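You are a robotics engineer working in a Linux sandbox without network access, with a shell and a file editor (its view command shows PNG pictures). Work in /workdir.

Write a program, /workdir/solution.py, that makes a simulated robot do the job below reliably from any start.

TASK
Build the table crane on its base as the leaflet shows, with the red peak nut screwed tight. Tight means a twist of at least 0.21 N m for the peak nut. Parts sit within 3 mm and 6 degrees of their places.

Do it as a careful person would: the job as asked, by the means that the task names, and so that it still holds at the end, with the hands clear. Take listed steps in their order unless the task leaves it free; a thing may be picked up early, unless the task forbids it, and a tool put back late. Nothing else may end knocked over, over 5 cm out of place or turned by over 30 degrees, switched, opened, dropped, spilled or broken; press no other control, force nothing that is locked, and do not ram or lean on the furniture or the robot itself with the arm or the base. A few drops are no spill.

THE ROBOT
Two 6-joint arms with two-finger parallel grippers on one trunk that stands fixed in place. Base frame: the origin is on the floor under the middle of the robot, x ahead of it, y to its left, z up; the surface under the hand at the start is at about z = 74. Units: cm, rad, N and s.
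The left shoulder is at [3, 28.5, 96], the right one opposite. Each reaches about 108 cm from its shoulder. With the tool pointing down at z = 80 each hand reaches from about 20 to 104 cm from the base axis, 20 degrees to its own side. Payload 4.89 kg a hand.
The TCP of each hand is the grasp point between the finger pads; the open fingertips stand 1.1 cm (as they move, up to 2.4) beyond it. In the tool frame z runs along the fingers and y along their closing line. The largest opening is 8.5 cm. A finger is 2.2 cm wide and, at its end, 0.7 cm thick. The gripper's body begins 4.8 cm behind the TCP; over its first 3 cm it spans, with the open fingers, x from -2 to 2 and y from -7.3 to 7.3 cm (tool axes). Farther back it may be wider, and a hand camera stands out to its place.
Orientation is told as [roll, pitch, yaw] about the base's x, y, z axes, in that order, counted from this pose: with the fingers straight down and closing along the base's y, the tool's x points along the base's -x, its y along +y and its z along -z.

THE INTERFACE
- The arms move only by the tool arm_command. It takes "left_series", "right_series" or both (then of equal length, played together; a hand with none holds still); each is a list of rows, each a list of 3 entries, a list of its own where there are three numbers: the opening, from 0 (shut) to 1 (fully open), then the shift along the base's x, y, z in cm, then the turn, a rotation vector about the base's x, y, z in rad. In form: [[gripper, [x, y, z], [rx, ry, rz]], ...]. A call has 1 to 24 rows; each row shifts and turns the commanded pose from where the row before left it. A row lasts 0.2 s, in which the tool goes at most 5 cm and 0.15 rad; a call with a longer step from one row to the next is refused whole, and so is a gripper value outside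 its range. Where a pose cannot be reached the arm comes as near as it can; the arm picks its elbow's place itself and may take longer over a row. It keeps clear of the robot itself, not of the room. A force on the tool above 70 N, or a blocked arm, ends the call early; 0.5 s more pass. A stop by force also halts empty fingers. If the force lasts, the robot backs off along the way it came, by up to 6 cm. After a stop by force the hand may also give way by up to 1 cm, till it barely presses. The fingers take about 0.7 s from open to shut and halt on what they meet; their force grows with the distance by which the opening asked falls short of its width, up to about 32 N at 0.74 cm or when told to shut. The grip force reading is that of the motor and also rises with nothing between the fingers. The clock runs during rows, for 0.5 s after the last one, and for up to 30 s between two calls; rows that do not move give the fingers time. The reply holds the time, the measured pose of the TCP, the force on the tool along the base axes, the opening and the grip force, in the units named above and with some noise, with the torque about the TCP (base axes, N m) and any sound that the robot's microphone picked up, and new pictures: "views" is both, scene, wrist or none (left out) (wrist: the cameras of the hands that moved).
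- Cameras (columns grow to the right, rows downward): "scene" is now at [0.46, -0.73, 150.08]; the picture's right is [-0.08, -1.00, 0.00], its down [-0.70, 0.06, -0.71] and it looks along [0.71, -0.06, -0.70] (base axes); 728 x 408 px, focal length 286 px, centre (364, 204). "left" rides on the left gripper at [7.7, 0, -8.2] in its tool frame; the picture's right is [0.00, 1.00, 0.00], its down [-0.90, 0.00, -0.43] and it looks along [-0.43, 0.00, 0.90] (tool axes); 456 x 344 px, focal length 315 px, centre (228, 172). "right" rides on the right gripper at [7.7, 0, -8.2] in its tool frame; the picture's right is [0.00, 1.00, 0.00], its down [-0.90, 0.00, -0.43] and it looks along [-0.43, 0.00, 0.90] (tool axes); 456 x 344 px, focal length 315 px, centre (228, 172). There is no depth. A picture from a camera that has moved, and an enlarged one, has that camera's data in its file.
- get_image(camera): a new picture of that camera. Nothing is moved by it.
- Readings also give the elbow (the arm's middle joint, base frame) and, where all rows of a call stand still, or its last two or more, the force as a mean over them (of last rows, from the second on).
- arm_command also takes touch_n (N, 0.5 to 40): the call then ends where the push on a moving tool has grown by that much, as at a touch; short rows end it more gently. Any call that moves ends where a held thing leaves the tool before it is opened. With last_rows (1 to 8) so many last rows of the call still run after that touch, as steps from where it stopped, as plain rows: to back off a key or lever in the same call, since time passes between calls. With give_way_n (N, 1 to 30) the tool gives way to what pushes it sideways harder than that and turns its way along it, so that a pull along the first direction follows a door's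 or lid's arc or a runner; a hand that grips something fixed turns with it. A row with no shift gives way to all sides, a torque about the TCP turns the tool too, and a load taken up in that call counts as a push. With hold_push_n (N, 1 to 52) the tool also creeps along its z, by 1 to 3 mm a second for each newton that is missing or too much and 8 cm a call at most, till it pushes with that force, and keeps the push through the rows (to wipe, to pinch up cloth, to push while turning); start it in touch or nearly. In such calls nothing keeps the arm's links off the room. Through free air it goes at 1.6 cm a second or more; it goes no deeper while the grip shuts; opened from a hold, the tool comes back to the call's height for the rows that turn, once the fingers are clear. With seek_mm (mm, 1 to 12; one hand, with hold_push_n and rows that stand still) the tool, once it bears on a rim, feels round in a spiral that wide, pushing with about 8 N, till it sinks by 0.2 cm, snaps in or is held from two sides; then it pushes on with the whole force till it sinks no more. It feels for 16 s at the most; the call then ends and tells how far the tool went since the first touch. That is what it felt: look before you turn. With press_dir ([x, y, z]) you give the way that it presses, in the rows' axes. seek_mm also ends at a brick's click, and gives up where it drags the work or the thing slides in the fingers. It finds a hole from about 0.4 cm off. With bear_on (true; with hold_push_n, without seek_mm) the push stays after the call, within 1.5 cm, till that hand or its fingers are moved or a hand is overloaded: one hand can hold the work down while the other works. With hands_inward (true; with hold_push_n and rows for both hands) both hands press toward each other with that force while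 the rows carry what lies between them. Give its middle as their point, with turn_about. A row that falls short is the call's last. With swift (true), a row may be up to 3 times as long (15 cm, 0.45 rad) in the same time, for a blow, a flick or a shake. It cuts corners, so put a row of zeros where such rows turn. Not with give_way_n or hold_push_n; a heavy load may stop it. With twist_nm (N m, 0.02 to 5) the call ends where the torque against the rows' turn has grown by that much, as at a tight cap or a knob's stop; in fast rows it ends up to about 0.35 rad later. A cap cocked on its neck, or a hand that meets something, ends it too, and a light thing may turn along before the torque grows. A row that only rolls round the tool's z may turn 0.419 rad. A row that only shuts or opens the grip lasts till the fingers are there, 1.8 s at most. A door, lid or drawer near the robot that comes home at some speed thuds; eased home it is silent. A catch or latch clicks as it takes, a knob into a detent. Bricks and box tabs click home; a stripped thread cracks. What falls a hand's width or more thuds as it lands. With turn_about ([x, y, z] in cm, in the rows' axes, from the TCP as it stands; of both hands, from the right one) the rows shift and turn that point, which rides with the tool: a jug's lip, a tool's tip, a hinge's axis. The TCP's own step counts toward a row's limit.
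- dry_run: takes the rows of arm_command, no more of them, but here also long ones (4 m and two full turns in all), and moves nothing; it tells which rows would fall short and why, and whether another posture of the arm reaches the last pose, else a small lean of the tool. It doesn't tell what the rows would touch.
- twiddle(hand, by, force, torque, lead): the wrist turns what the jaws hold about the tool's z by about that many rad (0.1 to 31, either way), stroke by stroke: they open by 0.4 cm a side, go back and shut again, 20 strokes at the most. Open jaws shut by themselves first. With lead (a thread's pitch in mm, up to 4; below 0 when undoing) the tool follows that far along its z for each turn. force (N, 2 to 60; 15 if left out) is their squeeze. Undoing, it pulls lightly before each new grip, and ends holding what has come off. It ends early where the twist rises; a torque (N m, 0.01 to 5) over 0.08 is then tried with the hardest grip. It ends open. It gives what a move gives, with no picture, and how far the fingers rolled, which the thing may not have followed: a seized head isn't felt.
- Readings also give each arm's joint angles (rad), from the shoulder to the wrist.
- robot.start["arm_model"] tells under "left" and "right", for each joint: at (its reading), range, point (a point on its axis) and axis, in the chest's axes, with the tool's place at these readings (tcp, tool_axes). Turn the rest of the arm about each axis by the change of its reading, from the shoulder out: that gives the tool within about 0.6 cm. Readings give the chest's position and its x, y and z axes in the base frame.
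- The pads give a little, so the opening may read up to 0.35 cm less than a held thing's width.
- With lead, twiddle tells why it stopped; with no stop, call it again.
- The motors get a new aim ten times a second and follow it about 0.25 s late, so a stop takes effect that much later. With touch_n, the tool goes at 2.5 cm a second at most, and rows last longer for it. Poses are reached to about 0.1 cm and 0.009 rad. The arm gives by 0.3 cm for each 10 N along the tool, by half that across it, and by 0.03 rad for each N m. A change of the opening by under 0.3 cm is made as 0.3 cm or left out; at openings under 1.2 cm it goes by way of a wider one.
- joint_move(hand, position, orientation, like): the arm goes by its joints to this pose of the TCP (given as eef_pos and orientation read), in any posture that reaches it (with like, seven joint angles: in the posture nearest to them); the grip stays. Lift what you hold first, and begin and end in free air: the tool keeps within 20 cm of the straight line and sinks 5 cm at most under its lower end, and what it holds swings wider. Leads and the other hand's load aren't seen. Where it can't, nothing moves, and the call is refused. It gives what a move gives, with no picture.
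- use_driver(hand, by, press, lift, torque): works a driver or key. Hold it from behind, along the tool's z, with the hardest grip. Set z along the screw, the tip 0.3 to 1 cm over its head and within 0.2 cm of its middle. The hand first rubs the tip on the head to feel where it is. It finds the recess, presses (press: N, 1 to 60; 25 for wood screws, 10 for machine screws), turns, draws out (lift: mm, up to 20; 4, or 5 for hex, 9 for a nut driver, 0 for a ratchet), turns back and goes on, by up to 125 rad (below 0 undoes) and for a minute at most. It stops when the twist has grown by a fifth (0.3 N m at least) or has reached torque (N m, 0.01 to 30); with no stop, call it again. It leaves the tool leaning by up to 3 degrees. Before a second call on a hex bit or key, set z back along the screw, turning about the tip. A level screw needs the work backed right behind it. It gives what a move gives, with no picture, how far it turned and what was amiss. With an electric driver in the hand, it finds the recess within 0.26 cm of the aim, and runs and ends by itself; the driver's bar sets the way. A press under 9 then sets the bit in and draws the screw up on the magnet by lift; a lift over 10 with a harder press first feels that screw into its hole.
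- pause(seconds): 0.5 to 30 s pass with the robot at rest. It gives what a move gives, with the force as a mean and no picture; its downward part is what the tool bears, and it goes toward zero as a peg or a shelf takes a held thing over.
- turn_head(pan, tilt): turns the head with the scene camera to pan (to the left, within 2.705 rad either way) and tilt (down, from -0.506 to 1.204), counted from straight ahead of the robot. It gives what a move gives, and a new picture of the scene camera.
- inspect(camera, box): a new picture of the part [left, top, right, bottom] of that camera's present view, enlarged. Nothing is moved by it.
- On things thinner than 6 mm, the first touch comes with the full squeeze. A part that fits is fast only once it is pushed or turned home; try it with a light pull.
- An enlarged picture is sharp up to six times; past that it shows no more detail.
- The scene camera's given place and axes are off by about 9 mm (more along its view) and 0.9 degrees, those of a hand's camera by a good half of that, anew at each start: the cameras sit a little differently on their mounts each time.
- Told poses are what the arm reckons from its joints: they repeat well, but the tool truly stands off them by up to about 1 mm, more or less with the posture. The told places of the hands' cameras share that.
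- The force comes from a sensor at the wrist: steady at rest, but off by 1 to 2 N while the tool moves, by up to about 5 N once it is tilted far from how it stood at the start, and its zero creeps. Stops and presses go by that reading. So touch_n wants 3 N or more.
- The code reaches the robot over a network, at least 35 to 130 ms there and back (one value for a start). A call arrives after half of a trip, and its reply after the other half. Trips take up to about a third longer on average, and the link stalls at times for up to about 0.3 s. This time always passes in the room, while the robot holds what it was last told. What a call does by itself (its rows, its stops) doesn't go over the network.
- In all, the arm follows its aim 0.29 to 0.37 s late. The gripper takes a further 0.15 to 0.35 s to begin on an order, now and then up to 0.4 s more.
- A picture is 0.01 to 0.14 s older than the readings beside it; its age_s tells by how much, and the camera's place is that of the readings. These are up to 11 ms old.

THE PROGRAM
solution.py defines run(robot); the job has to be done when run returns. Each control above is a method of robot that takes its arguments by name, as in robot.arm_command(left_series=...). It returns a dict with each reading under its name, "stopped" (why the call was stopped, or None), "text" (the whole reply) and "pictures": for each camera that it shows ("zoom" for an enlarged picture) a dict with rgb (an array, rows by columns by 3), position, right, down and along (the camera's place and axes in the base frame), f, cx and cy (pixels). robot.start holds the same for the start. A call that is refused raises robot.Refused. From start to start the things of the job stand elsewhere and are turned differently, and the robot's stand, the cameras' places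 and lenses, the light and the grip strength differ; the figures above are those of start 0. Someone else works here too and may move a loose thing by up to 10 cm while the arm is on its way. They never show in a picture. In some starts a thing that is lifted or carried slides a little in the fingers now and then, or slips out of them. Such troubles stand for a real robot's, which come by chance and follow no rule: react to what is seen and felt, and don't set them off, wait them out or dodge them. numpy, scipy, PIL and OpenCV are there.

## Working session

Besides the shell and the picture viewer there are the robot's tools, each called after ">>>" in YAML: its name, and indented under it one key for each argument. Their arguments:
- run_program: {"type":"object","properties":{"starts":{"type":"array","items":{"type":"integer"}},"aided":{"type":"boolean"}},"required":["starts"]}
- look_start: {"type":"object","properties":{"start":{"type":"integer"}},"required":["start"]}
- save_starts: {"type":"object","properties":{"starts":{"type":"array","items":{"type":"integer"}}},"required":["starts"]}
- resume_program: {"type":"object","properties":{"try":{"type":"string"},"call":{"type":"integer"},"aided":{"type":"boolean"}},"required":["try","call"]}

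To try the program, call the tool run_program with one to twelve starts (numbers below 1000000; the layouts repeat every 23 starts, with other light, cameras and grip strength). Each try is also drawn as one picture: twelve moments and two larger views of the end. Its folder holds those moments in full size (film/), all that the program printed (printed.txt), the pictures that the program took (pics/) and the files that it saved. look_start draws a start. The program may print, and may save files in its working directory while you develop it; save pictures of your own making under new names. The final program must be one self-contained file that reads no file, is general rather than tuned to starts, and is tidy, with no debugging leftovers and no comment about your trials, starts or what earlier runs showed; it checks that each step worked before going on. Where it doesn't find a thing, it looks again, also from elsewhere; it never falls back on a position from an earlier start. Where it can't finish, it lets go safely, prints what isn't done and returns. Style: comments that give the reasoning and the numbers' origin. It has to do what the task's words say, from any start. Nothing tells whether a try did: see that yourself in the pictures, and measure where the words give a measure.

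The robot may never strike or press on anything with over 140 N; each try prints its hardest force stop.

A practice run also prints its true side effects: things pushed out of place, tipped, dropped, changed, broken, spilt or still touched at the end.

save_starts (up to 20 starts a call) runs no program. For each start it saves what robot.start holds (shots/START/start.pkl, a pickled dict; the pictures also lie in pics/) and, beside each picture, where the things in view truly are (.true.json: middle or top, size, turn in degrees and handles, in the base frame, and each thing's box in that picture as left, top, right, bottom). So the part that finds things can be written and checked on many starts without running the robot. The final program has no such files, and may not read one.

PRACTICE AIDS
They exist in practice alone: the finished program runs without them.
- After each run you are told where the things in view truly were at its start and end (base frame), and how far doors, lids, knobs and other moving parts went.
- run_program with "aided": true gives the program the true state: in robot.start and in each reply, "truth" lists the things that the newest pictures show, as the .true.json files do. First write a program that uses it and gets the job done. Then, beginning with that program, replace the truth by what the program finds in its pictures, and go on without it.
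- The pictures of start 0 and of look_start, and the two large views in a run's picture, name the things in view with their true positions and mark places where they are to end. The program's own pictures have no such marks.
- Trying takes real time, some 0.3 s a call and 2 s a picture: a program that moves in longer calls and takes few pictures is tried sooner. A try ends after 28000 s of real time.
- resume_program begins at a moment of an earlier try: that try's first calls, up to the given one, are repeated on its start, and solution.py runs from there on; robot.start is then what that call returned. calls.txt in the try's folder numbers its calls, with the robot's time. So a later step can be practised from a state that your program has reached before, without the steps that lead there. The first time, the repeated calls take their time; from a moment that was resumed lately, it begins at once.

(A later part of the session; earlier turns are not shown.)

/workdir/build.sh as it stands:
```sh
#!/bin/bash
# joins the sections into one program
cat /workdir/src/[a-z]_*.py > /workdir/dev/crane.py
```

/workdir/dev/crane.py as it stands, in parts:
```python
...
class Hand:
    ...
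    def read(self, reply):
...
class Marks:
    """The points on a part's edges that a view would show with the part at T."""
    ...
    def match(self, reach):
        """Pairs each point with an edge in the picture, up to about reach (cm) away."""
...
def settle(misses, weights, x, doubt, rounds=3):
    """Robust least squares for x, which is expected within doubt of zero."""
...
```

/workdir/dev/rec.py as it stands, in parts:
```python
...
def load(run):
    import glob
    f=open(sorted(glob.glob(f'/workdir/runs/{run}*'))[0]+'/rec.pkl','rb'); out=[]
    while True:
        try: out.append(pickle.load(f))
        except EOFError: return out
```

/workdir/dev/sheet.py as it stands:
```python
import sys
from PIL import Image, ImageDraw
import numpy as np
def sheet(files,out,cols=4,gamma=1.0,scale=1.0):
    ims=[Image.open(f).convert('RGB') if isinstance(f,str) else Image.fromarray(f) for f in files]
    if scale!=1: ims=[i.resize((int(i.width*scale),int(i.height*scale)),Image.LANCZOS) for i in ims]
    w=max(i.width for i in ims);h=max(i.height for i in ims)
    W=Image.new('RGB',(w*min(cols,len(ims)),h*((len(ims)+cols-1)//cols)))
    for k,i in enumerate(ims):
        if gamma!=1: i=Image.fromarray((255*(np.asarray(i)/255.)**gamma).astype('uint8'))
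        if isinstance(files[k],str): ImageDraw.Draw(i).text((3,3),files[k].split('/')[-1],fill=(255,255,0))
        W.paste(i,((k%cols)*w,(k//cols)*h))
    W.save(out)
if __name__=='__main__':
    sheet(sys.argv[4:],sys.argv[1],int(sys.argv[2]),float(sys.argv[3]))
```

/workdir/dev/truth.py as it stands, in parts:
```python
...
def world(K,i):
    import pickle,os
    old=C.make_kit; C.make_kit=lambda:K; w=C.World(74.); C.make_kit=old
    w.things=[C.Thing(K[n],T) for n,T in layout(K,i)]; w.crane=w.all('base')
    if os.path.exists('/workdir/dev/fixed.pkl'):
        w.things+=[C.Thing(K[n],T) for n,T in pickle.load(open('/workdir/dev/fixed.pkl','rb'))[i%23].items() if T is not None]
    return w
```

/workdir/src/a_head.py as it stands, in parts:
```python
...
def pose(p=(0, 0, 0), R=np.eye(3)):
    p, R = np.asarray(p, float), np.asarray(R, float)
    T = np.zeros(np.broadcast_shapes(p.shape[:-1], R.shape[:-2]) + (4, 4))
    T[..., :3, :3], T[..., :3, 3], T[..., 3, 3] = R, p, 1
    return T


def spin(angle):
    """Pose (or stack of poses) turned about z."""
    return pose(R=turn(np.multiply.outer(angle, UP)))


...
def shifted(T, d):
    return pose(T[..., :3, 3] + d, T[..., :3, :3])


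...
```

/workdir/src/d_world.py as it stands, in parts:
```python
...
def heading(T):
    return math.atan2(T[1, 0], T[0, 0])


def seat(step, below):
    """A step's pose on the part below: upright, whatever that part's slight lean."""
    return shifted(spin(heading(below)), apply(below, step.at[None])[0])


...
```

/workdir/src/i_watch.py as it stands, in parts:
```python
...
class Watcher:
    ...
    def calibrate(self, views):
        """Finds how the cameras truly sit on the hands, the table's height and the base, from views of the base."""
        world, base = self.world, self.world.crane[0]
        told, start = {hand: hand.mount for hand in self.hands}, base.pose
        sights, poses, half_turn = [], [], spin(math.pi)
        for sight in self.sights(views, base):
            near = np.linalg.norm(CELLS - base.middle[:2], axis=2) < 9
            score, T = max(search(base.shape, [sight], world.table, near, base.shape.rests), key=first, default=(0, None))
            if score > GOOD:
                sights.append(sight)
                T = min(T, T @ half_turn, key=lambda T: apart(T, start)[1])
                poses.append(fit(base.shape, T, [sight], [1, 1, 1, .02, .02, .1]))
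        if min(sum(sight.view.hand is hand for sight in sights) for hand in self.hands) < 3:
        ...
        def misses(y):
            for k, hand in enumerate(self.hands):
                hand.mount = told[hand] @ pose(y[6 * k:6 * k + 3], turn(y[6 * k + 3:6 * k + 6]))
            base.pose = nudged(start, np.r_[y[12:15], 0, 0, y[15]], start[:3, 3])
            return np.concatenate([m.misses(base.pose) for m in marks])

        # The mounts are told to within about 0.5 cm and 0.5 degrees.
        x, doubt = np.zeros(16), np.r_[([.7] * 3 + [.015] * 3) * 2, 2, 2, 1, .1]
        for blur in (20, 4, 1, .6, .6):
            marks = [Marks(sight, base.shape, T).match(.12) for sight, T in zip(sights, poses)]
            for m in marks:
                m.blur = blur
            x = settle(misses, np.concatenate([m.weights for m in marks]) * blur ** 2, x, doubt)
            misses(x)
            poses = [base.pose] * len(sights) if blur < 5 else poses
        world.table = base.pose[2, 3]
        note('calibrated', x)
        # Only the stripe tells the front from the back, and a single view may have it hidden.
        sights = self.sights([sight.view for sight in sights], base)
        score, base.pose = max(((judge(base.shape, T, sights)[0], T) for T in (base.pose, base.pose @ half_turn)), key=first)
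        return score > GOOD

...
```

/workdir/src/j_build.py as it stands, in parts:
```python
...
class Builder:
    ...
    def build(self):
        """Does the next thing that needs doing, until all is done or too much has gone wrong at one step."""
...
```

```bash
cd /workdir && cat src/j_build.py; cat dev/rec.py dev/show.py dev/vt.py dev/truth.py
```

```text
# ----------------------------------------------------------------- building

GENTLE = 30        # slows a straight move to 0.8 cm a second, so that a touch stops it within 0.2 cm
SEATED = .35       # under half of the shallowest fit's depth
PITCH_MM = 1.25    # of the nut's thread, from how far it sinks in a turn
TORQUE = .27       # the task asks for 0.21 N m; the reading is off by up to 0.03
IN_HAND = np.array([.3, .1, .3, .02, .15, .02])    # how far a held part may be off, in the tool's axes


class Builder:
    def __init__(self, robot):
        self.robot = robot
        self.hands = [Hand(robot, side) for side in ('left', 'right')]
        self.world = World(74.)
        self.watcher = Watcher(self.world, self.hands)
        self.planner = Planner(self.world, self.hands)
        self.tight = False
        self.lost_at = np.array([75., 0, 74])    # where to begin looking for a missing part

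    def build(self):
        """Does the next thing that needs doing, until all is done or too much has gone wrong at one step."""
        world, troubles, sought = self.world, collections.Counter(), None
        self.watcher.get_bearings()
        while True:
            number, missing = len(world.crane), self.watcher.missing()
            holder = next((hand for hand in self.hands if hand.holds), None)
            try:
                if holder:
                    self.put_down(holder, self.planner.way_down(holder))
                elif set(missing) - {'stand'} and sought != (missing, sum(troubles.values())):
                    self.watcher.find_missing(self.lost_at)
                    sought = self.watcher.missing(), sum(troubles.values())
                elif world.crane[-1].shape.name == 'nut' and not self.tight:
                    self.tighten()
                    self.square_up()
                elif number <= len(STEPS):
                    self.carry(self.planner.next_move())
                else:
                    return self.square_up()
            except (Trouble, self.robot.Refused) as trouble:
                print('Step %d: %s.' % (number, trouble))
                if isinstance(trouble, Dropped):
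                    self.forget(self.watcher.active.holds)
                    self.watcher.active.holds = None
                troubles[number] += 1
                if troubles[number] > 10:
                    raise Trouble('step %d went wrong too often' % number)

    def forget(self, thing):
        self.lost_at = thing.middle
        self.world.things = self.world.others(thing)

    def carry(self, move):
        note('move', move.hand.side, move.thing.shape.name, move.final, move.cost, move.grip.pitch / DEG, tilts(move.pick) / DEG)
        self.take(move)
        if move.thing is self.world.crane[0]:
            self.slide(move.hand, move.place[:3, 3] - move.pick[:3, 3])
        elif move.final:
            self.put_in(move.hand, move.place)
        else:
            self.put_down(move.hand, move.place, LIFT)

    def take(self, move):
        """Looks at a part from close by, goes round it, grips it and checks the grip's width."""
        world, watcher, hand, thing, grip = self.world, self.watcher, move.hand, move.thing, move.grip
        planned = thing.pose
        watcher.go(hand, watcher.vantage(hand, move.pick, grip.open, thing, apply(move.pick, [[0, 0, 1]])[0], (6, 9)), grip.open)
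        views = [hand.look()]
        self.lost_at = thing.middle
        if watcher.refit(thing, views) is False:
            self.forget(thing)
            raise Changed('the %s is no longer where it was' % thing.shape.name)
        if watcher.strike_missing(views, thing):
            raise Changed('a part beside the %s is no longer where it was' % thing.shape.name)
        pick = thing.pose @ inverse(planned) @ move.pick
        above = shifted(pick, LIFT * UP)
        way = find_way(world, hand.arm, hand.tool, above, grip.open, world.things)
        if not way or not self.suits(hand, pick, grip.open, world.others(thing)):
            raise Changed('the %s lies otherwise than planned' % thing.shape.name)
        stopped = hand.follow(way + [line(above, pick)], touch_n=5)
        note('at pick', stopped, hand.tool[:3, 3] - pick[:3, 3])
        if apart(hand.tool, pick)[0] > .3:
            hand.straight(shifted(hand.tool, LIFT * UP))
            raise Trouble('the hand did not get round the %s: %s' % (thing.shape.name, stopped))
        hand.set_gap(0)
        note('gap', hand.gap, grip.width)
        # The pads give by up to 0.35 cm.
        if not -.5 < hand.gap - grip.width < .3:
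            hand.set_gap(max(grip.open, hand.gap + 2 * SLACK))
            hand.straight(shifted(hand.tool, LIFT * UP))
            raise Trouble('the fingers did not close on the %s as they should' % thing.shape.name)
        hand.holds, hand.grip, hand.width = thing, grip.tool, grip.width

    def suits(self, hand, T, gap, things):
        """Whether a hand can take up a pose, to within the models' doubt."""
        return hand.arm.spare(T[None])[0] > .1 and self.world.hand_room(hand.arm, T[None], gap, things)[0] > -.05

    def let_go(self, hand):
        thing, hand.holds = hand.holds, None
        hand.set_gap(hand.width + 2 * SLACK)
        return thing

    def look_back(self, hand, thing, point):
        """Draws the open hand away from a part and looks at it."""
        gap = hand.opening * FULL_GAP
        self.watcher.go(hand, self.watcher.vantage(hand, hand.tool, gap, thing, point, (6, 9)), lift=LIFT)
        return hand.look()

    def check_grip(self, hand, view):
        """Measures how the part sits in the fingers, where it may have slid or turned."""
        thing, sights = hand.holds, [Sight(view, [])]
        axes, pivot = hand.tool[:3, :3], apply(hand.tool, [[0, 0, 1.5]])[0]
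        near = [thing.pose]
        far = [nudged(thing.pose, np.r_[0, 0, z, 0, angle, 0], pivot, axes) for z in (0, .7) for angle in np.arange(-.6, .7, .2)]
        found = []
        for starts, enough in ((near, .62), (far, GOOD - .1)):
            poses = [fit(thing.shape, T, sights, IN_HAND, (.4, .25, .15, .08), axes) for T in starts]
            found += [(judge(thing.shape, T, sights)[0], T) for T in poses]
            score, T = max(found, key=first)
            if score > enough:
                change = inverse(hand.tool) @ T @ hand.grip
                note('in hand', thing.shape.name, score, len(found), change[:3, 3], turn_vector(change[:3, :3]) / DEG, hand.gap)
                thing.pose, hand.grip = T, inverse(T) @ hand.tool
                return True
        note('in hand', thing.shape.name, 'FAILED', score)
        return False

    def put_down(self, hand, place, lift=0.):
        """Sets the held part on the table, with the tool about at place."""
        if place is None:
            raise Trouble('there is no place to set the %s down' % hand.holds.shape.name)
        world, thing = self.world, hand.holds
        goal = place @ inverse(hand.grip)
        self.watcher.go(hand, shifted(place, LIFT * UP), lift=lift)
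        view = hand.look()
        if self.watcher.strike_missing([view], thing):
            note('something moved near the spot')
        self.check_grip(hand, view)
        if self.suits(hand, goal @ hand.grip, hand.width + 2 * SLACK, world.others(thing)):
            place = goal @ hand.grip
            hand.straight(shifted(place, LIFT * UP))
        stopped = hand.straight(shifted(place, -.6 * UP), GENTLE / 1.5, touch_n=3)
        note('down', stopped, hand.tool[:3, 3] - place[:3, 3])
        self.let_go(hand)
        thing.pose, thing.resting = goal, True
        if self.watcher.refit(thing, [self.look_back(hand, thing, thing.middle)]) is False:
            self.forget(thing)
            raise Changed('the %s did not stay as it was set down' % thing.shape.name)

    def slide(self, hand, shift):
        """Slides the gripped base over the table."""
        base = hand.holds
        hand.straight(shifted(hand.tool, shift), 8)
        self.let_go(hand)
        base.pose = shifted(spin(heading(base.pose)), np.r_[base.pose[:2, 3], self.world.table])
        self.watcher.refit(base, [self.look_back(hand, base, base.middle)])

    def check_built(self, part, sights):
        """Brings the pose of a part of the crane up to date.  Gives whether the views show it there."""
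        world, name = self.world, part.shape.name
        level = world.foreseen(shifted(spin(0), world.table * UP))[world.crane.index(part)].pose[2, 3]
        # A seated part's height is known.  Only the jib may hang a little askew.
        start = shifted(spin(heading(part.pose)), np.r_[part.pose[:2, 3], level])
        tilt = {'base': .002, 'jib': .02}.get(name, .006)
        for reaches in ((.3, .15, .1), (1.5, 1, .6, .3, .15, .1)):
            T = fit(part.shape, part.pose if name == 'jib' else start, sights, [.5, .5, .03, tilt / 2, tilt, .1], reaches)
            score, seen = judge(part.shape, T, sights)
            change = inverse(part.pose) @ T
            note('built', name, score, seen, change[:3, 3], turn_vector(change[:3, :3]) / DEG)
            if score > GOOD:
                world.shift(part, T)
                return True
        return False

    def put_in(self, hand, place):
        """Takes the held part to its place on the crane, seats it, lets go and checks that it sits."""
        world, watcher, thing = self.world, self.watcher, hand.holds
        step = STEPS[len(world.crane) - 1]
        below = world.crane[step.on]
        turned = inverse(seat(step, below.pose)) @ place @ inverse(hand.grip)

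        def goal(height=0.):
            return shifted(seat(step, below.pose) @ turned @ hand.grip, height * UP)

        clear = step.depth + .7
        # A part that is taken back out of its seat has to come up all the way first.
        lift = clear if apart(thing.pose, seat(step, below.pose))[0] < clear else LIFT
        # The chamfers take up about 0.15 cm; after two misses the hand feels round by that much.
        for aside in np.array([(0, 0), (0, 0), (1, 0), (-1, 0), (0, 1), (0, -1)]) * .14:
            point = seat(step, below.pose)[:3, 3]
            watcher.go(hand, watcher.vantage(hand, goal(), hand.gap, below, point, (clear + 1, clear + 4)), lift=lift)
            sights, lift = [], 0
            for last in (False, True):
                view = hand.look()
                sights += watcher.sights([view], below)
                if not self.check_grip(hand, view):
                    raise Trouble('the %s sits askew in the fingers' % step.name)
                self.check_built(below, sights)
                if not all(self.suits(hand, goal(h), hand.width + SLACK, world.others(thing)) for h in (0, clear)):
                    raise Trouble('as the %s sits in the fingers, the hand has no room at its place' % step.name)
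                if not last:
                    watcher.go(hand, goal(clear))
            if self.seat_part(hand, step, shifted(goal(), np.r_[aside, 0]), clear):
                break
            hand.straight(goal(clear), 4)
        else:
            raise Trouble('the %s does not go in' % step.name)
        self.let_go(hand)
        if step.name == 'nut':
            thing.pose = shifted(seat(step, below.pose) @ turned, .75 * UP)
        else:
            thing.pose = seat(step, below.pose) @ turned
            self.check_seated(hand, thing, step)
        world.crane.append(thing)

    def seat_part(self, hand, step, goal, clear):
        """Lowers the held part into its place.  Gives whether it went all the way."""
        hand.straight(shifted(goal, clear * UP))
        note('above', hand.tool[:3, 3] - goal[:3, 3])
        firm = step.push > 3
        # The nut only goes as far as the start of the thread, 0.75 cm above its seat.
        end = .75 if step.name == 'nut' else 0.
        for push in sorted({3, step.push}):
            stopped = hand.follow([line(hand.tool, shifted(goal, (end - (.6 if firm else .2)) * UP))], GENTLE, touch_n=push)
            note('push', push, stopped, hand.tool[:3, 3] - goal[:3, 3], hand.force)
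        return hand.tool[2, 3] - goal[2, 3] < end + SEATED

    def check_seated(self, hand, thing, step):
        """Looks whether a part that was just let go sits in its place; in doubt, again from the side."""
        world, watcher = self.world, self.watcher
        below, views = world.crane[step.on], [self.look_back(hand, thing, thing.middle)]
        for doubt, reaches in (([.1, .1, .5, .03, .03, .1], (.5, .3, .15, .1)), (LEANING, (1, .7, .5, .3, .15, .1))):
            offset = inverse(seat(step, below.pose)) @ thing.pose
            self.check_built(below, watcher.sights(views, below))
            expected, sights = seat(step, below.pose) @ offset, watcher.sights(views, thing)
            T = fit(thing.shape, expected, sights, doubt, reaches)
            score, seen = judge(thing.shape, T, sights)
            change = inverse(expected) @ T
            note('seated', step.name, score, seen, change[:3, 3], turn_vector(change[:3, :3]) / DEG)
            if score > GOOD and length(change[:3, 3]) < SEATED and (lean(T) if thing.shape.round else apart(T, expected)[1]) < 5 * DEG:
                thing.pose, thing.resting = T if step.name == 'jib' else shifted(spin(heading(T)), np.r_[T[:2, 3], expected[2, 3]]), True
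                return
            thing.pose = expected
            if doubt is not LEANING:
                views += filter(None, [watcher.look_at(hand, thing.middle, 22, roll, .3) for roll in (1.3, -1.3)])
        if score > GOOD:
            thing.pose, thing.resting = T, False
        else:
            self.forget(thing)
        raise Trouble('the %s does not sit in its place' % step.name)

    def reach_nut(self):
        """Brings a hand round the nut's ring from straight above, with open fingers."""
        world, nut = self.world, self.world.crane[10]
        options = self.planner.options(nut.shape, nut.pose, world.others(nut), LIFT, .01)
        own = np.array([grip.cost for grip in nut.shape.grips])
        hand = min(self.hands, key=lambda h: (options[h][0] + own).min() - (h is self.watcher.active))
        k = (options[hand][0] + own).argmin()
        if np.isinf(options[hand][0][k]):
            raise Trouble('no hand reaches the nut')
        tool, grip = options[hand][1][k], nut.shape.grips[k]
        self.watcher.go(hand, shifted(tool, 5 * UP), grip.open)
        before = nut.pose
        self.check_built(world.crane[9], self.watcher.sights([hand.look()], world.crane[9]))
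        tool = shifted(tool, (nut.pose[:3, 3] - before[:3, 3]) * [1, 1, 0])
        hand.follow([line(hand.tool, shifted(tool, LIFT * UP)), line(shifted(tool, LIFT * UP), tool)], touch_n=4)
        if apart(hand.tool, tool)[0] > .3:
            hand.straight(shifted(hand.tool, LIFT * UP))
            raise Trouble('the hand did not get round the nut')
        hand.width = grip.width
        return hand

    def tighten(self):
        """Screws the nut down until the twist rises, and checks that it is on its seat."""
        world, watcher, hand = self.world, self.watcher, self.watcher.active
        jib, nut = world.crane[9:11]
        if length(hand.tool[:3, 3] - nut.middle) > 1.5:
            hand = self.reach_nut()
        grip = inverse(nut.pose) @ hand.tool
        # The thread takes about 38 rad.  The wrist drifts as it twiddles, so it is centred again every 9 rad.
        for _ in range(9):
            reply = hand.read(self.robot.twiddle(hand=hand.side, by=9., lead=PITCH_MM, torque=TORQUE))
            hand.opening = min(hand.gap / FULL_GAP, 1.)
            view = hand.look()
            height = max(nut.pose[2, 3] - seat(STEPS[9], jib.pose)[2, 3] - reply['fingers rolled'] * PITCH_MM / 20 / math.pi, 0)
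            sights = watcher.sights([view], nut)
            T = fit(nut.shape, shifted(seat(STEPS[9], jib.pose), height * UP), sights, [.2, .2, .1, .02, .02, .01])
            score = judge(nut.shape, T, sights)[0]
            note('twiddle', reply['stopped'], reply['fingers rolled'], score, height, T[:3, 3] - seat(STEPS[9], jib.pose)[:3, 3], lean(T) / DEG, reply[hand.side + '_torque'], hand.tool[:3, 3] - T[:3, 3])
            nut.pose = shifted(seat(STEPS[9], jib.pose), height * UP)
            if score < GOOD - .1:
                world.crane.pop()
                self.forget(nut)
                raise Trouble('the nut is not on its stud')
            if 'torque' in (reply['stopped'] or ''):
                nut.pose = seat(STEPS[9], jib.pose)
                self.tight = True
                hand.straight(shifted(hand.tool, LIFT * UP))
                return
            hand.straight(pose(nut.pose[:3, 3] + grip[2, 3] * UP, swing(hand.tool[:3, 2], -UP) @ hand.tool[:3, :3]), 4)
        raise Trouble('the nut does not get tight')

    def square_up(self):
        """Turns the jib back in line with the base.  Tightening twists the tower by the play of its joints."""
        world, watcher = self.world, self.watcher
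        base, jib = world.crane[0], world.crane[9]
        for attempt in range(4):
            hand = watcher.active
            views = list(filter(None, [watcher.look_at(hand, jib.middle, 24, roll, .35) for roll in (.5, -.5)]))
            for part in (base, jib):
                self.check_built(part, watcher.sights(views, part))
            twist = heading(inverse(base.pose) @ jib.pose)
            note('twist', twist / DEG, (inverse(base.pose) @ jib.pose)[:3, 3], turn_vector((inverse(base.pose) @ jib.pose)[:3, :3]) / DEG)
            # 0.6 degrees are under 2 mm at the jib's tip.
            if abs(twist) < .6 * DEG or attempt == 3:
                return
            hand = self.reach_nut()
            hand.set_gap(0)
            # The twist limit is far under what would undo the nut.
            stopped = hand.straight(turned_about(hand.tool, jib.pose[:3, 3], turn(-twist * UP)), 8, twist_nm=.1)
            note('turned', stopped)
            hand.set_gap(hand.width + 2 * SLACK)
            hand.straight(shifted(hand.tool, LIFT * UP))
            world.shift(jib, turned_about(jib.pose, jib.pose[:3, 3], turn(-twist * UP)))

    def withdraw(self):
        """Leaves nothing in the fingers and takes both hands away from the table."""
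        for hand in sorted(self.hands, key=lambda hand: hand is not self.watcher.active):
            try:
                if hand.holds:
                    self.put_down(hand, self.planner.way_down(hand))
            except (Trouble, self.robot.Refused) as trouble:
                print('Letting go: %s.' % trouble)
                hand.holds = None
            try:
                self.watcher.go(hand, hand.rest)
            except (Trouble, self.robot.Refused) as trouble:
                print('Drawing back: %s.' % trouble)


def run(robot):
    builder = Builder(robot)
    try:
        builder.build()
        print('The crane is built and its nut is tight.')
    except (Trouble, robot.Refused) as trouble:
        left = [step.name for step in STEPS[max(len(builder.world.crane) - 1, 0):]]
        print('Gave up: %s. Not built in: %s. The nut is %s.'
              % (trouble, ', '.join(left) or 'nothing', 'tight' if builder.tight else 'not tight'))
    builder.withdraw()
"""Development only: records every call and reply."""
import pickle,time,numpy as np
class Rec:
    def __init__(s,robot):
        s._r=robot; s.start=robot.start; s.Refused=robot.Refused; s.f=open('rec.pkl','wb'); s.n=0; s.tag=''; s.last=robot.start; s.t=0
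        pickle.dump(('start',{},dict(robot.start),''),s.f)
    def note(s,*a): pickle.dump(('note',a,None,s.tag),s.f); s.f.flush()
    def __getattr__(s,name):
        fn=getattr(s._r,name)
        def call(**k):
            s.n+=1; r=fn(**k); s.last=r; s.t=r.get('t',s.t)
            pickle.dump((name,k,dict(r),s.tag),s.f); s.f.flush()
            return r
        return call
def load(run):
    import glob
    f=open(sorted(glob.glob(f'/workdir/runs/{run}*'))[0]+'/rec.pkl','rb'); out=[]
    while True:
        try: out.append(pickle.load(f))
        except EOFError: return out
import sys; sys.path.insert(0,'/workdir/dev')
import rec,cv2,numpy as np
from sheet import sheet
def pics(run):
    out=[];n=-1
    for name,k,r,tag in rec.load(run):
        if name=='note': continue
        n+=1
        if name in('get_image','inspect'):
            for c,P in r['pictures'].items(): out.append((n,tag,P))
    return out
if __name__=='__main__':
    ims=[]
    for n,tag,P in pics(sys.argv[1]):
        if len(sys.argv)>2 and not(int(sys.argv[2])<=n<=int(sys.argv[3])): continue
        if len(sys.argv)>4 and sys.argv[4] not in tag: continue
        im=(255*(P['rgb']/255.)**.8).astype('uint8').copy(); cv2.putText(im,'%d %s'%(n,tag),(3,14),0,.5,(255,0,255),1,cv2.LINE_AA); ims.append(im)
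    sheet(ims[:24],'/workdir/pics/o.png',4)
"""Development only: views from recorded runs."""
import sys; sys.path.insert(0,'/workdir/dev')
from crane import *
import crane,rec,truth,pickle,time
from sheet import sheet
np.set_printoptions(precision=3,suppress=True,linewidth=200)
K=make_kit()
class FH: pass
def load(run):
    L=rec.load(run); S=L[0][2]; H={}
    for side in('left','right'):
        h=H[side]=FH(); h.side=side; h.white=np.full(3,150,'f4'); h.arm=Arm(S,side)
        h.lens=Hand(type('R',(),{'start':S}),side).lens; h.mount=h.told=pose([7.7,0,-8.15],turn([-0.3492,-0.3489,1.5423]))
    V=[];n=0
    for i,(name,k,r,tag) in enumerate(L[1:]):
        if name=='note': note=k; continue
        n+=1
        if name=='get_image':
            _,side,tool,gap,things=note; h=H[side]; h.tool,h.gap=tool,gap
            v=View(h,tool,gap).expose(r['pictures'][side]['rgb']); v.tag=tag; v.n=n; v.things=things; v.truth=r.get('truth'); V.append(v)
    return H,V
def canvas(v,s=2,g=.8):
    return cv2.resize((255*np.clip(v.image*.6,0,1)**g).astype('uint8'),None,fx=s,fy=s,interpolation=cv2.INTER_CUBIC)
def draw(im,v,shape,T,sight=None,s=2,col=(255,0,255)):
    m=Marks(sight or Sight(v,[]),shape,T)
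    for p in v.project(apply(T,m.points))[0]: cv2.circle(im,tuple(np.round(((p+.5)*s-.5)*16).astype(int)),10,col,-1,cv2.LINE_AA,4)
    return im
"""Development only: true poses from the practice aids."""
import json,numpy as np
import crane as C
NAMES={'ballast slab':'slab','counterweight':'counterweight','crane base':'base','crane cab':'cab','crane jib':'jib','crane winch':'winch','hook block':'hook','mast section':'mast','peak nut':'nut','slewing deck':'deck'}
CEN={'slab':(0,0,.8),'counterweight':(0,0,1.5),'base':(0,0,1.9),'cab':(0,0,1.5),'jib':(3.6,0,1.1),'winch':(0,0,1.5),'hook':(0,0,-1.7),'mast':(0,0,3.3),'nut':(0,0,2.2),'deck':(0,-1.35,2.75)}
def topose(K,t):
    n=NAMES[t['name']]; s=K[n]; yaw=np.radians(t['yaw'])
    if t['tilt']<8:
        R=C.spin(yaw)[:3,:3]
    else:
        r=s.rests[0]; h=np.arctan2(r[1,2],r[0,2]); want=yaw-(np.pi/2-.035 if n=='hook' else 0)
        R=(C.spin(want-h)@r)[:3,:3]
    T=C.pose(np.array(t['centre'])-R@CEN[n],R)
    if t['tilt']>=8: T[2,3]=74+s.rests[0][2,3]
    return n,T
def layout(K,i):
    th={}
    for c in('scene','left','right'):
        for t in json.load(open(f'/workdir/shots/{i%23}/pics/000_{c}.true.json'))['things']: th[(t['name'],tuple(t['centre']))]=t
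    return [topose(K,t) for k,t in sorted(th.items())]
_K=None
def world(K,i):
    import pickle,os
    old=C.make_kit; C.make_kit=lambda:K; w=C.World(74.); C.make_kit=old
    w.things=[C.Thing(K[n],T) for n,T in layout(K,i)]; w.crane=w.all('base')
    if os.path.exists('/workdir/dev/fixed.pkl'):
        w.things+=[C.Thing(K[n],T) for n,T in pickle.load(open('/workdir/dev/fixed.pkl','rb'))[i%23].items() if T is not None]
    return w
```

```bash
cd /workdir && ./build.sh && ls runs | tail -3 && cd dev && python -c "import crane"
```

```text
011_start3
011_start5
011_start8
```

>>> run_program:
  starts: [2]

```text
start 2: the program ran to its end; ended at 72 s after 37 calls; force stops 0; side effects: none; picture: runs/012_start2/film.png
truly, at the start (base frame, cm): crane base middle [81.1, -1.2, 75.9], turned -82.0 degrees; ballast slab middle [83.3, 14.9, 74.8], turned 164.0 degrees; ballast slab middle [80.9, 28.6, 74.8], turned 4.0 degrees; ballast slab middle [63.8, -13.0, 74.8], turned -26.0 degrees; ballast slab middle [67.1, -2.7, 74.8], turned 66.0 degrees; mast section middle [78.4, -36.7, 77.3], turned 9.0 degrees; mast section middle [67.6, -26.8, 77.3], turned 164.0 degrees; mast section middle [76.6, -29.2, 77.3], turned 31.0 degrees; slewing deck middle [82.0, -16.5, 76.7], turned 9.0 degrees; crane jib middle [92.8, -7.4, 75.1], turned -92.0 degrees; crane cab middle [87.1, -25.3, 75.5], turned -66.0 degrees; counterweight middle [93.7, 16.8, 75.5], turned -78.0 degrees; counterweight middle [100.0, 16.2, 75.5], turned -132.0 degrees; crane winch middle [74.4, 15.4, 75.5], turned 63.0 degrees; hook block middle [91.6, -41.2, 74.9], turned 170.0 degrees; peak nut middle [65.9, -36.0, 75.3], turned -36.0 degrees
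truly, at the end (base frame, cm): crane base middle [81.1, -1.2, 75.9], turned -82.0 degrees; ballast slab middle [83.3, 14.9, 74.8], turned 164.0 degrees; ballast slab middle [80.9, 28.6, 74.8], turned 4.0 degrees; ballast slab middle [63.8, -13.0, 74.8], turned -26.0 degrees; ballast slab middle [67.1, -2.7, 74.8], turned 66.0 degrees; mast section middle [78.4, -36.7, 77.3], turned 9.0 degrees; mast section middle [67.6, -26.8, 77.3], turned 164.0 degrees; mast section middle [76.6, -29.2, 77.3], turned 31.0 degrees; slewing deck middle [82.0, -16.5, 76.7], turned 9.0 degrees; crane jib middle [92.8, -7.4, 75.1], turned -92.0 degrees; crane cab middle [87.1, -25.3, 75.5], turned -66.0 degrees; counterweight middle [93.7, 16.8, 75.5], turned -78.0 degrees; counterweight middle [100.0, 16.2, 75.5], turned -132.0 degrees; crane winch middle [74.4, 15.4, 75.5], turned 63.0 degrees; hook block middle [91.6, -41.2, 74.9], turned 170.0 degrees; peak nut middle [65.9, -36.0, 75.3], turned -36.0 degrees
35 55s Gave up: the views of the base do not agree. Not built in: slab, slab, slab, slab, mast, mast, mast, deck, jib, nut, hook, winch, cab, counterweight, counterweight. The nut is not tight.
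calls 37 t 72.5 cpu 14
```

```bash
cd /workdir && cat runs/012_start2/notes.txt && python dev/show.py 012 && ls runs/012_start2
```

```text
 18    24 found base 0.80 [80.64 -1.08 74.53] 1.80 0
 35    55 calibrated [1.36 0.15 0.02 0.01 0.00 -0.02 -0.72 0.16 -0.44 0.01 0.01 0.01 0.28 -0.13 0.06 -0.01]
 35    55 !! Gave up: the views of the base do not agree. Not
    Gave up: the views of the base do not agree. Not built in: slab, slab, slab, slab, mast, mast, mast, deck, jib, nut, hook, winch, cab, counterweight, counterweight. The nut is not tight.
calls.txt
film
film.png
notes.txt
pics
printed.txt
rec.pkl
solution.py
```

View /workdir/pics/o.png

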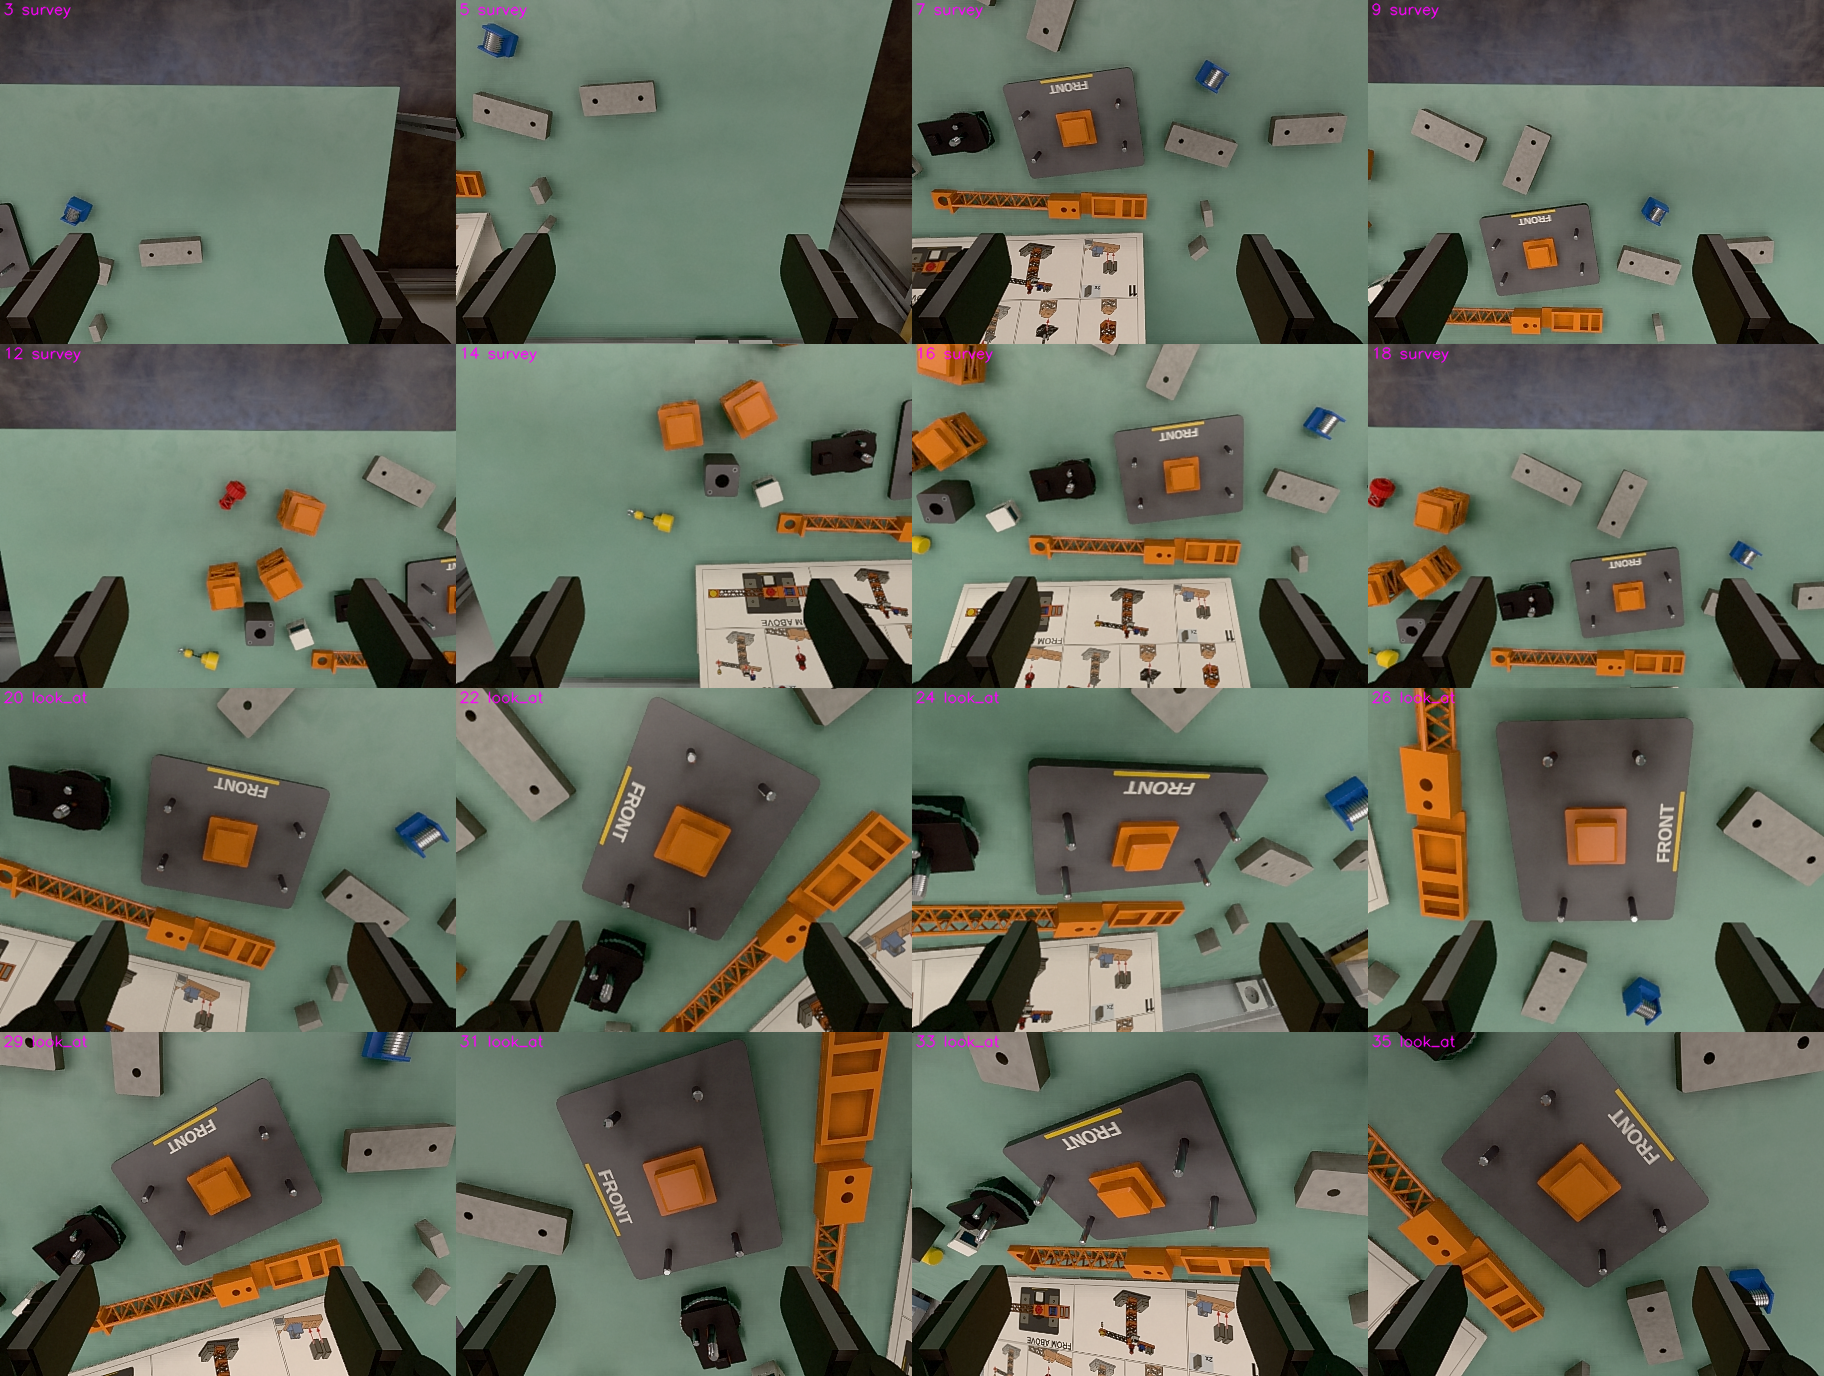

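```bash
cd /workdir && cat > dev/replay.py <<'EOF'
"""Development only: runs the program against the recorded replies of a try."""
import sys; sys.path.insert(0,'/workdir/dev')
import numpy as np, rec, crane as C, harness, os, time
class End(BaseException): pass
class Fake:
    class Refused(Exception): pass
    def __init__(s,run,upto=10**9):
        L=[x for x in rec.load(run) if x[0]!='note']; s.start=L[0][2]; s.L=L[1:]; s.n=0; s.t=0; s.upto=upto
    def __getattr__(s,name):
        def call(**k):
            if s.n>=min(len(s.L),s.upto): raise End('end')
            nm,kk,r,tag=s.L[s.n]
            if nm!=name: raise End('call %d: %s instead of %s'%(s.n+1,name,nm))
            s.n+=1; s.t=r.get('t',s.t)
            if r.get('refused'): raise s.Refused(r['refused'])
            return r
        return call
def replay(run,upto=10**9,quiet=0):
    r=Fake(run,upto); t0=time.process_time()
    def note(*a):
        if r.n>=quiet: print('%3d %5.0f cpu%4.0f '%(r.n,r.t,time.process_time()-t0)+' '.join(map(harness.fmt,a)))
    C.note=note
    b=C.Builder(r)
    try: b.build()
    except End as e: print('END',e)
    except C.Trouble as e: print('TROUBLE',e)
    return b
if __name__=='__main__':
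    replay(sys.argv[1],*map(int,sys.argv[2:]))
EOF
python - <<'EOF'
import re
p='/workdir/src/i_watch.py'; s=open(p).read()
s=s.replace("told, start = {hand: hand.mount for hand in self.hands}, base.pose\n","told, start = {hand: hand.mount for hand in self.hands}, upright(base.pose)\n")
open(p,'w').write(s)
p='/workdir/src/d_world.py'; s=open(p).read()
s=s.replace('''def seat(step, below):''','''def upright(T, z=None):
    """A pose without its lean; at another height, if one is given."""
    return shifted(spin(heading(T)), np.r_[T[:2, 3], T[2, 3] if z is None else z])


def seat(step, below):''')
open(p,'w').write(s)
p='/workdir/src/j_build.py'; s=open(p).read()
s=s.replace("base.pose = shifted(spin(heading(base.pose)), np.r_[base.pose[:2, 3], self.world.table])","base.pose = upright(base.pose, self.world.table)")
s=s.replace("start = shifted(spin(heading(part.pose)), np.r_[part.pose[:2, 3], level])","start = upright(part.pose, level)")
s=s.replace("shifted(spin(heading(T)), np.r_[T[:2, 3], expected[2, 3]])","upright(T, expected[2, 3])")
open(p,'w').write(s)
p='/workdir/dev/rec.py'; s=open(p).read()
s=s.replace("s.n+=1; r=fn(**k); s.last=r;","""s.n+=1
            try: r=fn(**k)
            except s.Refused as e: pickle.dump((name,k,{'refused':str(e)},s.tag),s.f); raise
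            s.last=r;""")
open(p,'w').write(s)
EOF
./build.sh && python dev/replay.py 012
```

```text
 18    24 cpu   1 found base 0.80 [80.64 -1.08 74.53] 1.80 0
 35    55 cpu  12 calibrated [1.06 -0.00 0.16 0.00 0.01 -0.01 -0.65 -0.18 -0.48 -0.01 0.01 0.00 0.35 -0.08 -0.00 0.01]
 35    55 cpu  12 found mast 0.79 [78.36 -36.63 76.91] 0.80 0
 35    55 cpu  13 found mast 0.76 [76.50 -28.92 76.90] 1.08 0
 35    55 cpu  13 found mast 0.77 [67.35 -26.57 76.92] 0.73 0
 35    55 cpu  15 found jib 0.67 [92.95 -6.11 74.71] 1.92 0
 35    55 cpu  17 found stand 0.65 [84.48 -31.66 76.56] 0.09 0
 35    55 cpu  17 found slab 0.77 [66.99 -2.51 74.77] 0.88 0
 35    55 cpu  17 found slab 0.91 [80.58 29.18 74.63] 0.88 0
 35    55 cpu  18 found slab 0.76 [82.94 15.62 74.73] 0.54 0
 35    55 cpu  18 found slab 0.68 [63.83 -12.50 74.65] 1.18 0
 35    55 cpu  19 found cab 0.67 [87.17 -25.19 75.42] 0.50 0
 35    55 cpu  19 found winch 0.65 [74.15 15.98 75.13] 1.54 0
 35    55 cpu  20 found nut 0.66 [65.11 -35.49 75.27] 99.92 0
 35    55 cpu  20 found hook 0.75 [91.87 -39.40 75.27] 80.44 0
Step 1: the left hand was held up on its way: None.
Step 1: the left hand was held up on its way: None.
END end
```

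```bash
cd /workdir && python - <<'EOF'
p='/workdir/src/i_watch.py'; s=open(p).read()
old=s[s.index("        for blur in (20, 4, 1, .6, .6):"):s.index("        world.table = base.pose[2, 3]")]
new='''        # First each view's edges are matched by its own fit, then by the one that all share.
        for blurs in ((20, 4, 1), (.6,), (.6,)):
            marks = [Marks(sight, base.shape, T).match(.12) for sight, T in zip(sights, poses)]
            for blur in blurs:
                for m in marks:
                    m.blur = blur
                x = settle(misses, np.concatenate([m.weights for m in marks]) * blur ** 2, x, doubt)
            note('residual', np.median(np.abs(misses(x))) * blur, len(marks))
            misses(x)
            poses = [base.pose] * len(sights)
'''
s=s.replace(old,new)
open(p,'w').write(s)
EOF
./build.sh && python dev/replay.py 012; python -c "
import pickle,sys; sys.path.insert(0,'dev')
import numpy as np; np.set_printoptions(precision=3,suppress=True)
print(pickle.load(open('dev/mounts.pkl','rb'))['011_start2'])"
```

```text
 18    24 cpu   1 found base 0.80 [80.64 -1.08 74.53] 1.80 0
 35    55 cpu  12 residual 0.47 8
 35    55 cpu  12 residual 0.44 8
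 35    55 cpu  12 residual 0.43 8
 35    55 cpu  12 calibrated [0.46 -0.07 -0.09 -0.01 0.01 -0.01 -0.39 0.04 -0.45 -0.00 0.00 -0.01 0.44 -0.14 0.15 0.02]
 35    55 cpu  12 found mast 0.85 [67.63 -26.84 77.06] 0.19 0
 35    55 cpu  12 found mast 0.87 [78.43 -36.74 77.11] 1.24 0
 35    55 cpu  13 found mast 0.88 [76.62 -29.25 77.10] 0.44 0
 35    55 cpu  13 found jib 0.82 [92.77 -5.73 74.92] 0.48 0
 35    55 cpu  14 found deck 0.72 [81.86 -15.59 75.65] 0.35 0
 35    55 cpu  15 found stand 0.81 [84.53 -31.85 76.73] 0.40 0
 35    55 cpu  15 found slab 0.95 [80.85 28.58 74.88] 0.59 0
 35    55 cpu  15 found slab 0.96 [83.24 14.93 74.92] 0.24 0
 35    55 cpu  16 found slab 0.94 [63.75 -12.97 74.85] 1.19 0
 35    55 cpu  16 found slab 0.83 [67.17 -2.58 75.02] 0.41 0
 35    55 cpu  16 found cab 0.83 [87.13 -25.34 75.58] 0.24 0
 35    55 cpu  17 found winch 0.77 [74.38 15.40 75.40] 0.53 0
 35    55 cpu  17 found nut 0.77 [65.51 -35.73 75.43] 100.30 0
 35    55 cpu  17 found hook 0.85 [91.98 -39.47 75.40] 81.17 0
 35    55 cpu  18 found counterweight 0.90 [99.95 16.17 75.53] 0.81 0
 35    55 cpu  18 found counterweight 0.91 [93.66 16.83 75.59] 0.45 0
 35    55 cpu  20 move right slab True 0.39 0.00 0.41
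Step 1: the right hand was held up on its way: None.
 37    72 cpu  21 move right slab True 0.39 0.00 0.41
END endTraceback (most recent call last):
  File "<string>", line 4, in <module>
    print(pickle.load(open('dev/mounts.pkl','rb'))['011_start2'])
          ~~~~~~~~~~~~~~~~~~~~~~~~~~~~~~~~~~~~~~~~^^^^^^^^^^^^^^
KeyError: '011_start2'
```

>>> run_program:
  starts: [2]

```text
start 2: the program ran to its end; ended at 1599 s after 714 calls; force stops 0; side effects: none; picture: runs/013_start2/film.png
truly, at the start (base frame, cm): crane base middle [81.1, -1.2, 75.9], turned -82.0 degrees; ballast slab middle [83.3, 14.9, 74.8], turned 164.0 degrees; ballast slab middle [80.9, 28.6, 74.8], turned 4.0 degrees; ballast slab middle [63.8, -13.0, 74.8], turned -26.0 degrees; ballast slab middle [67.1, -2.7, 74.8], turned 66.0 degrees; mast section middle [78.4, -36.7, 77.3], turned 9.0 degrees; mast section middle [67.6, -26.8, 77.3], turned 164.0 degrees; mast section middle [76.6, -29.2, 77.3], turned 31.0 degrees; slewing deck middle [82.0, -16.5, 76.7], turned 9.0 degrees; crane jib middle [92.8, -7.4, 75.1], turned -92.0 degrees; crane cab middle [87.1, -25.3, 75.5], turned -66.0 degrees; counterweight middle [93.7, 16.8, 75.5], turned -78.0 degrees; counterweight middle [100.0, 16.2, 75.5], turned -132.0 degrees; crane winch middle [74.4, 15.4, 75.5], turned 63.0 degrees; hook block middle [91.6, -41.2, 74.9], turned 170.0 degrees; peak nut middle [65.9, -36.0, 75.3], turned -36.0 degrees
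truly, at the end (base frame, cm): crane base middle [81.1, -1.2, 75.9], turned -82.0 degrees; ballast slab middle [81.9, -7.0, 77.4], turned 98.0 degrees; ballast slab middle [80.2, 4.5, 77.4], turned 98.0 degrees; ballast slab middle [80.2, 4.5, 75.8], turned -82.0 degrees; ballast slab middle [81.9, -7.0, 75.8], turned 98.0 degrees; mast section middle [81.0, -1.2, 89.7], turned 5.0 degrees; mast section middle [81.1, -1.2, 78.9], turned -173.0 degrees; mast section middle [81.1, -1.2, 84.3], turned 6.0 degrees; slewing deck middle [82.4, -1.1, 94.5], turned 94.0 degrees; crane jib middle [80.8, 2.4, 95.2], turned 94.0 degrees; crane cab middle [87.2, -25.5, 75.5], turned -65.0 degrees; counterweight middle [93.7, 16.8, 75.5], turned -78.0 degrees; counterweight middle [100.0, 16.2, 75.5], turned -132.0 degrees; crane winch middle [74.4, 15.4, 75.5], turned 63.0 degrees; peak nut middle [81.0, -1.2, 98.5], turned -109.0 degrees
122 241s Step 5: the mast sits askew in the fingers.
312 733s Step 11: the hook does not sit in its place.
347 833s Step 11: the hook does not sit in its place.
372 908s Step 11: the hook does not sit in its place.
414 987s Step 11: no hand can take the hook to its place.
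457 1074s Step 11: no hand can take the hook to its place.
499 1159s Step 11: no hand can take the hook to its place.
542 1246s Step 11: no hand can take the hook to its place.
584 1331s Step 11: no hand can take the hook to its place.
627 1418s Step 11: no hand can take the hook to its place.
669 1503s Step 11: no hand can take the hook to its place.
712 1590s Step 11: no hand can take the hook to its place.
712 1590s Gave up: step 11 went wrong too often. Not built in: hook, winch, cab, counterweight, counterweight. The nut is tight.
calls 714 t 1599.1 cpu 111
```

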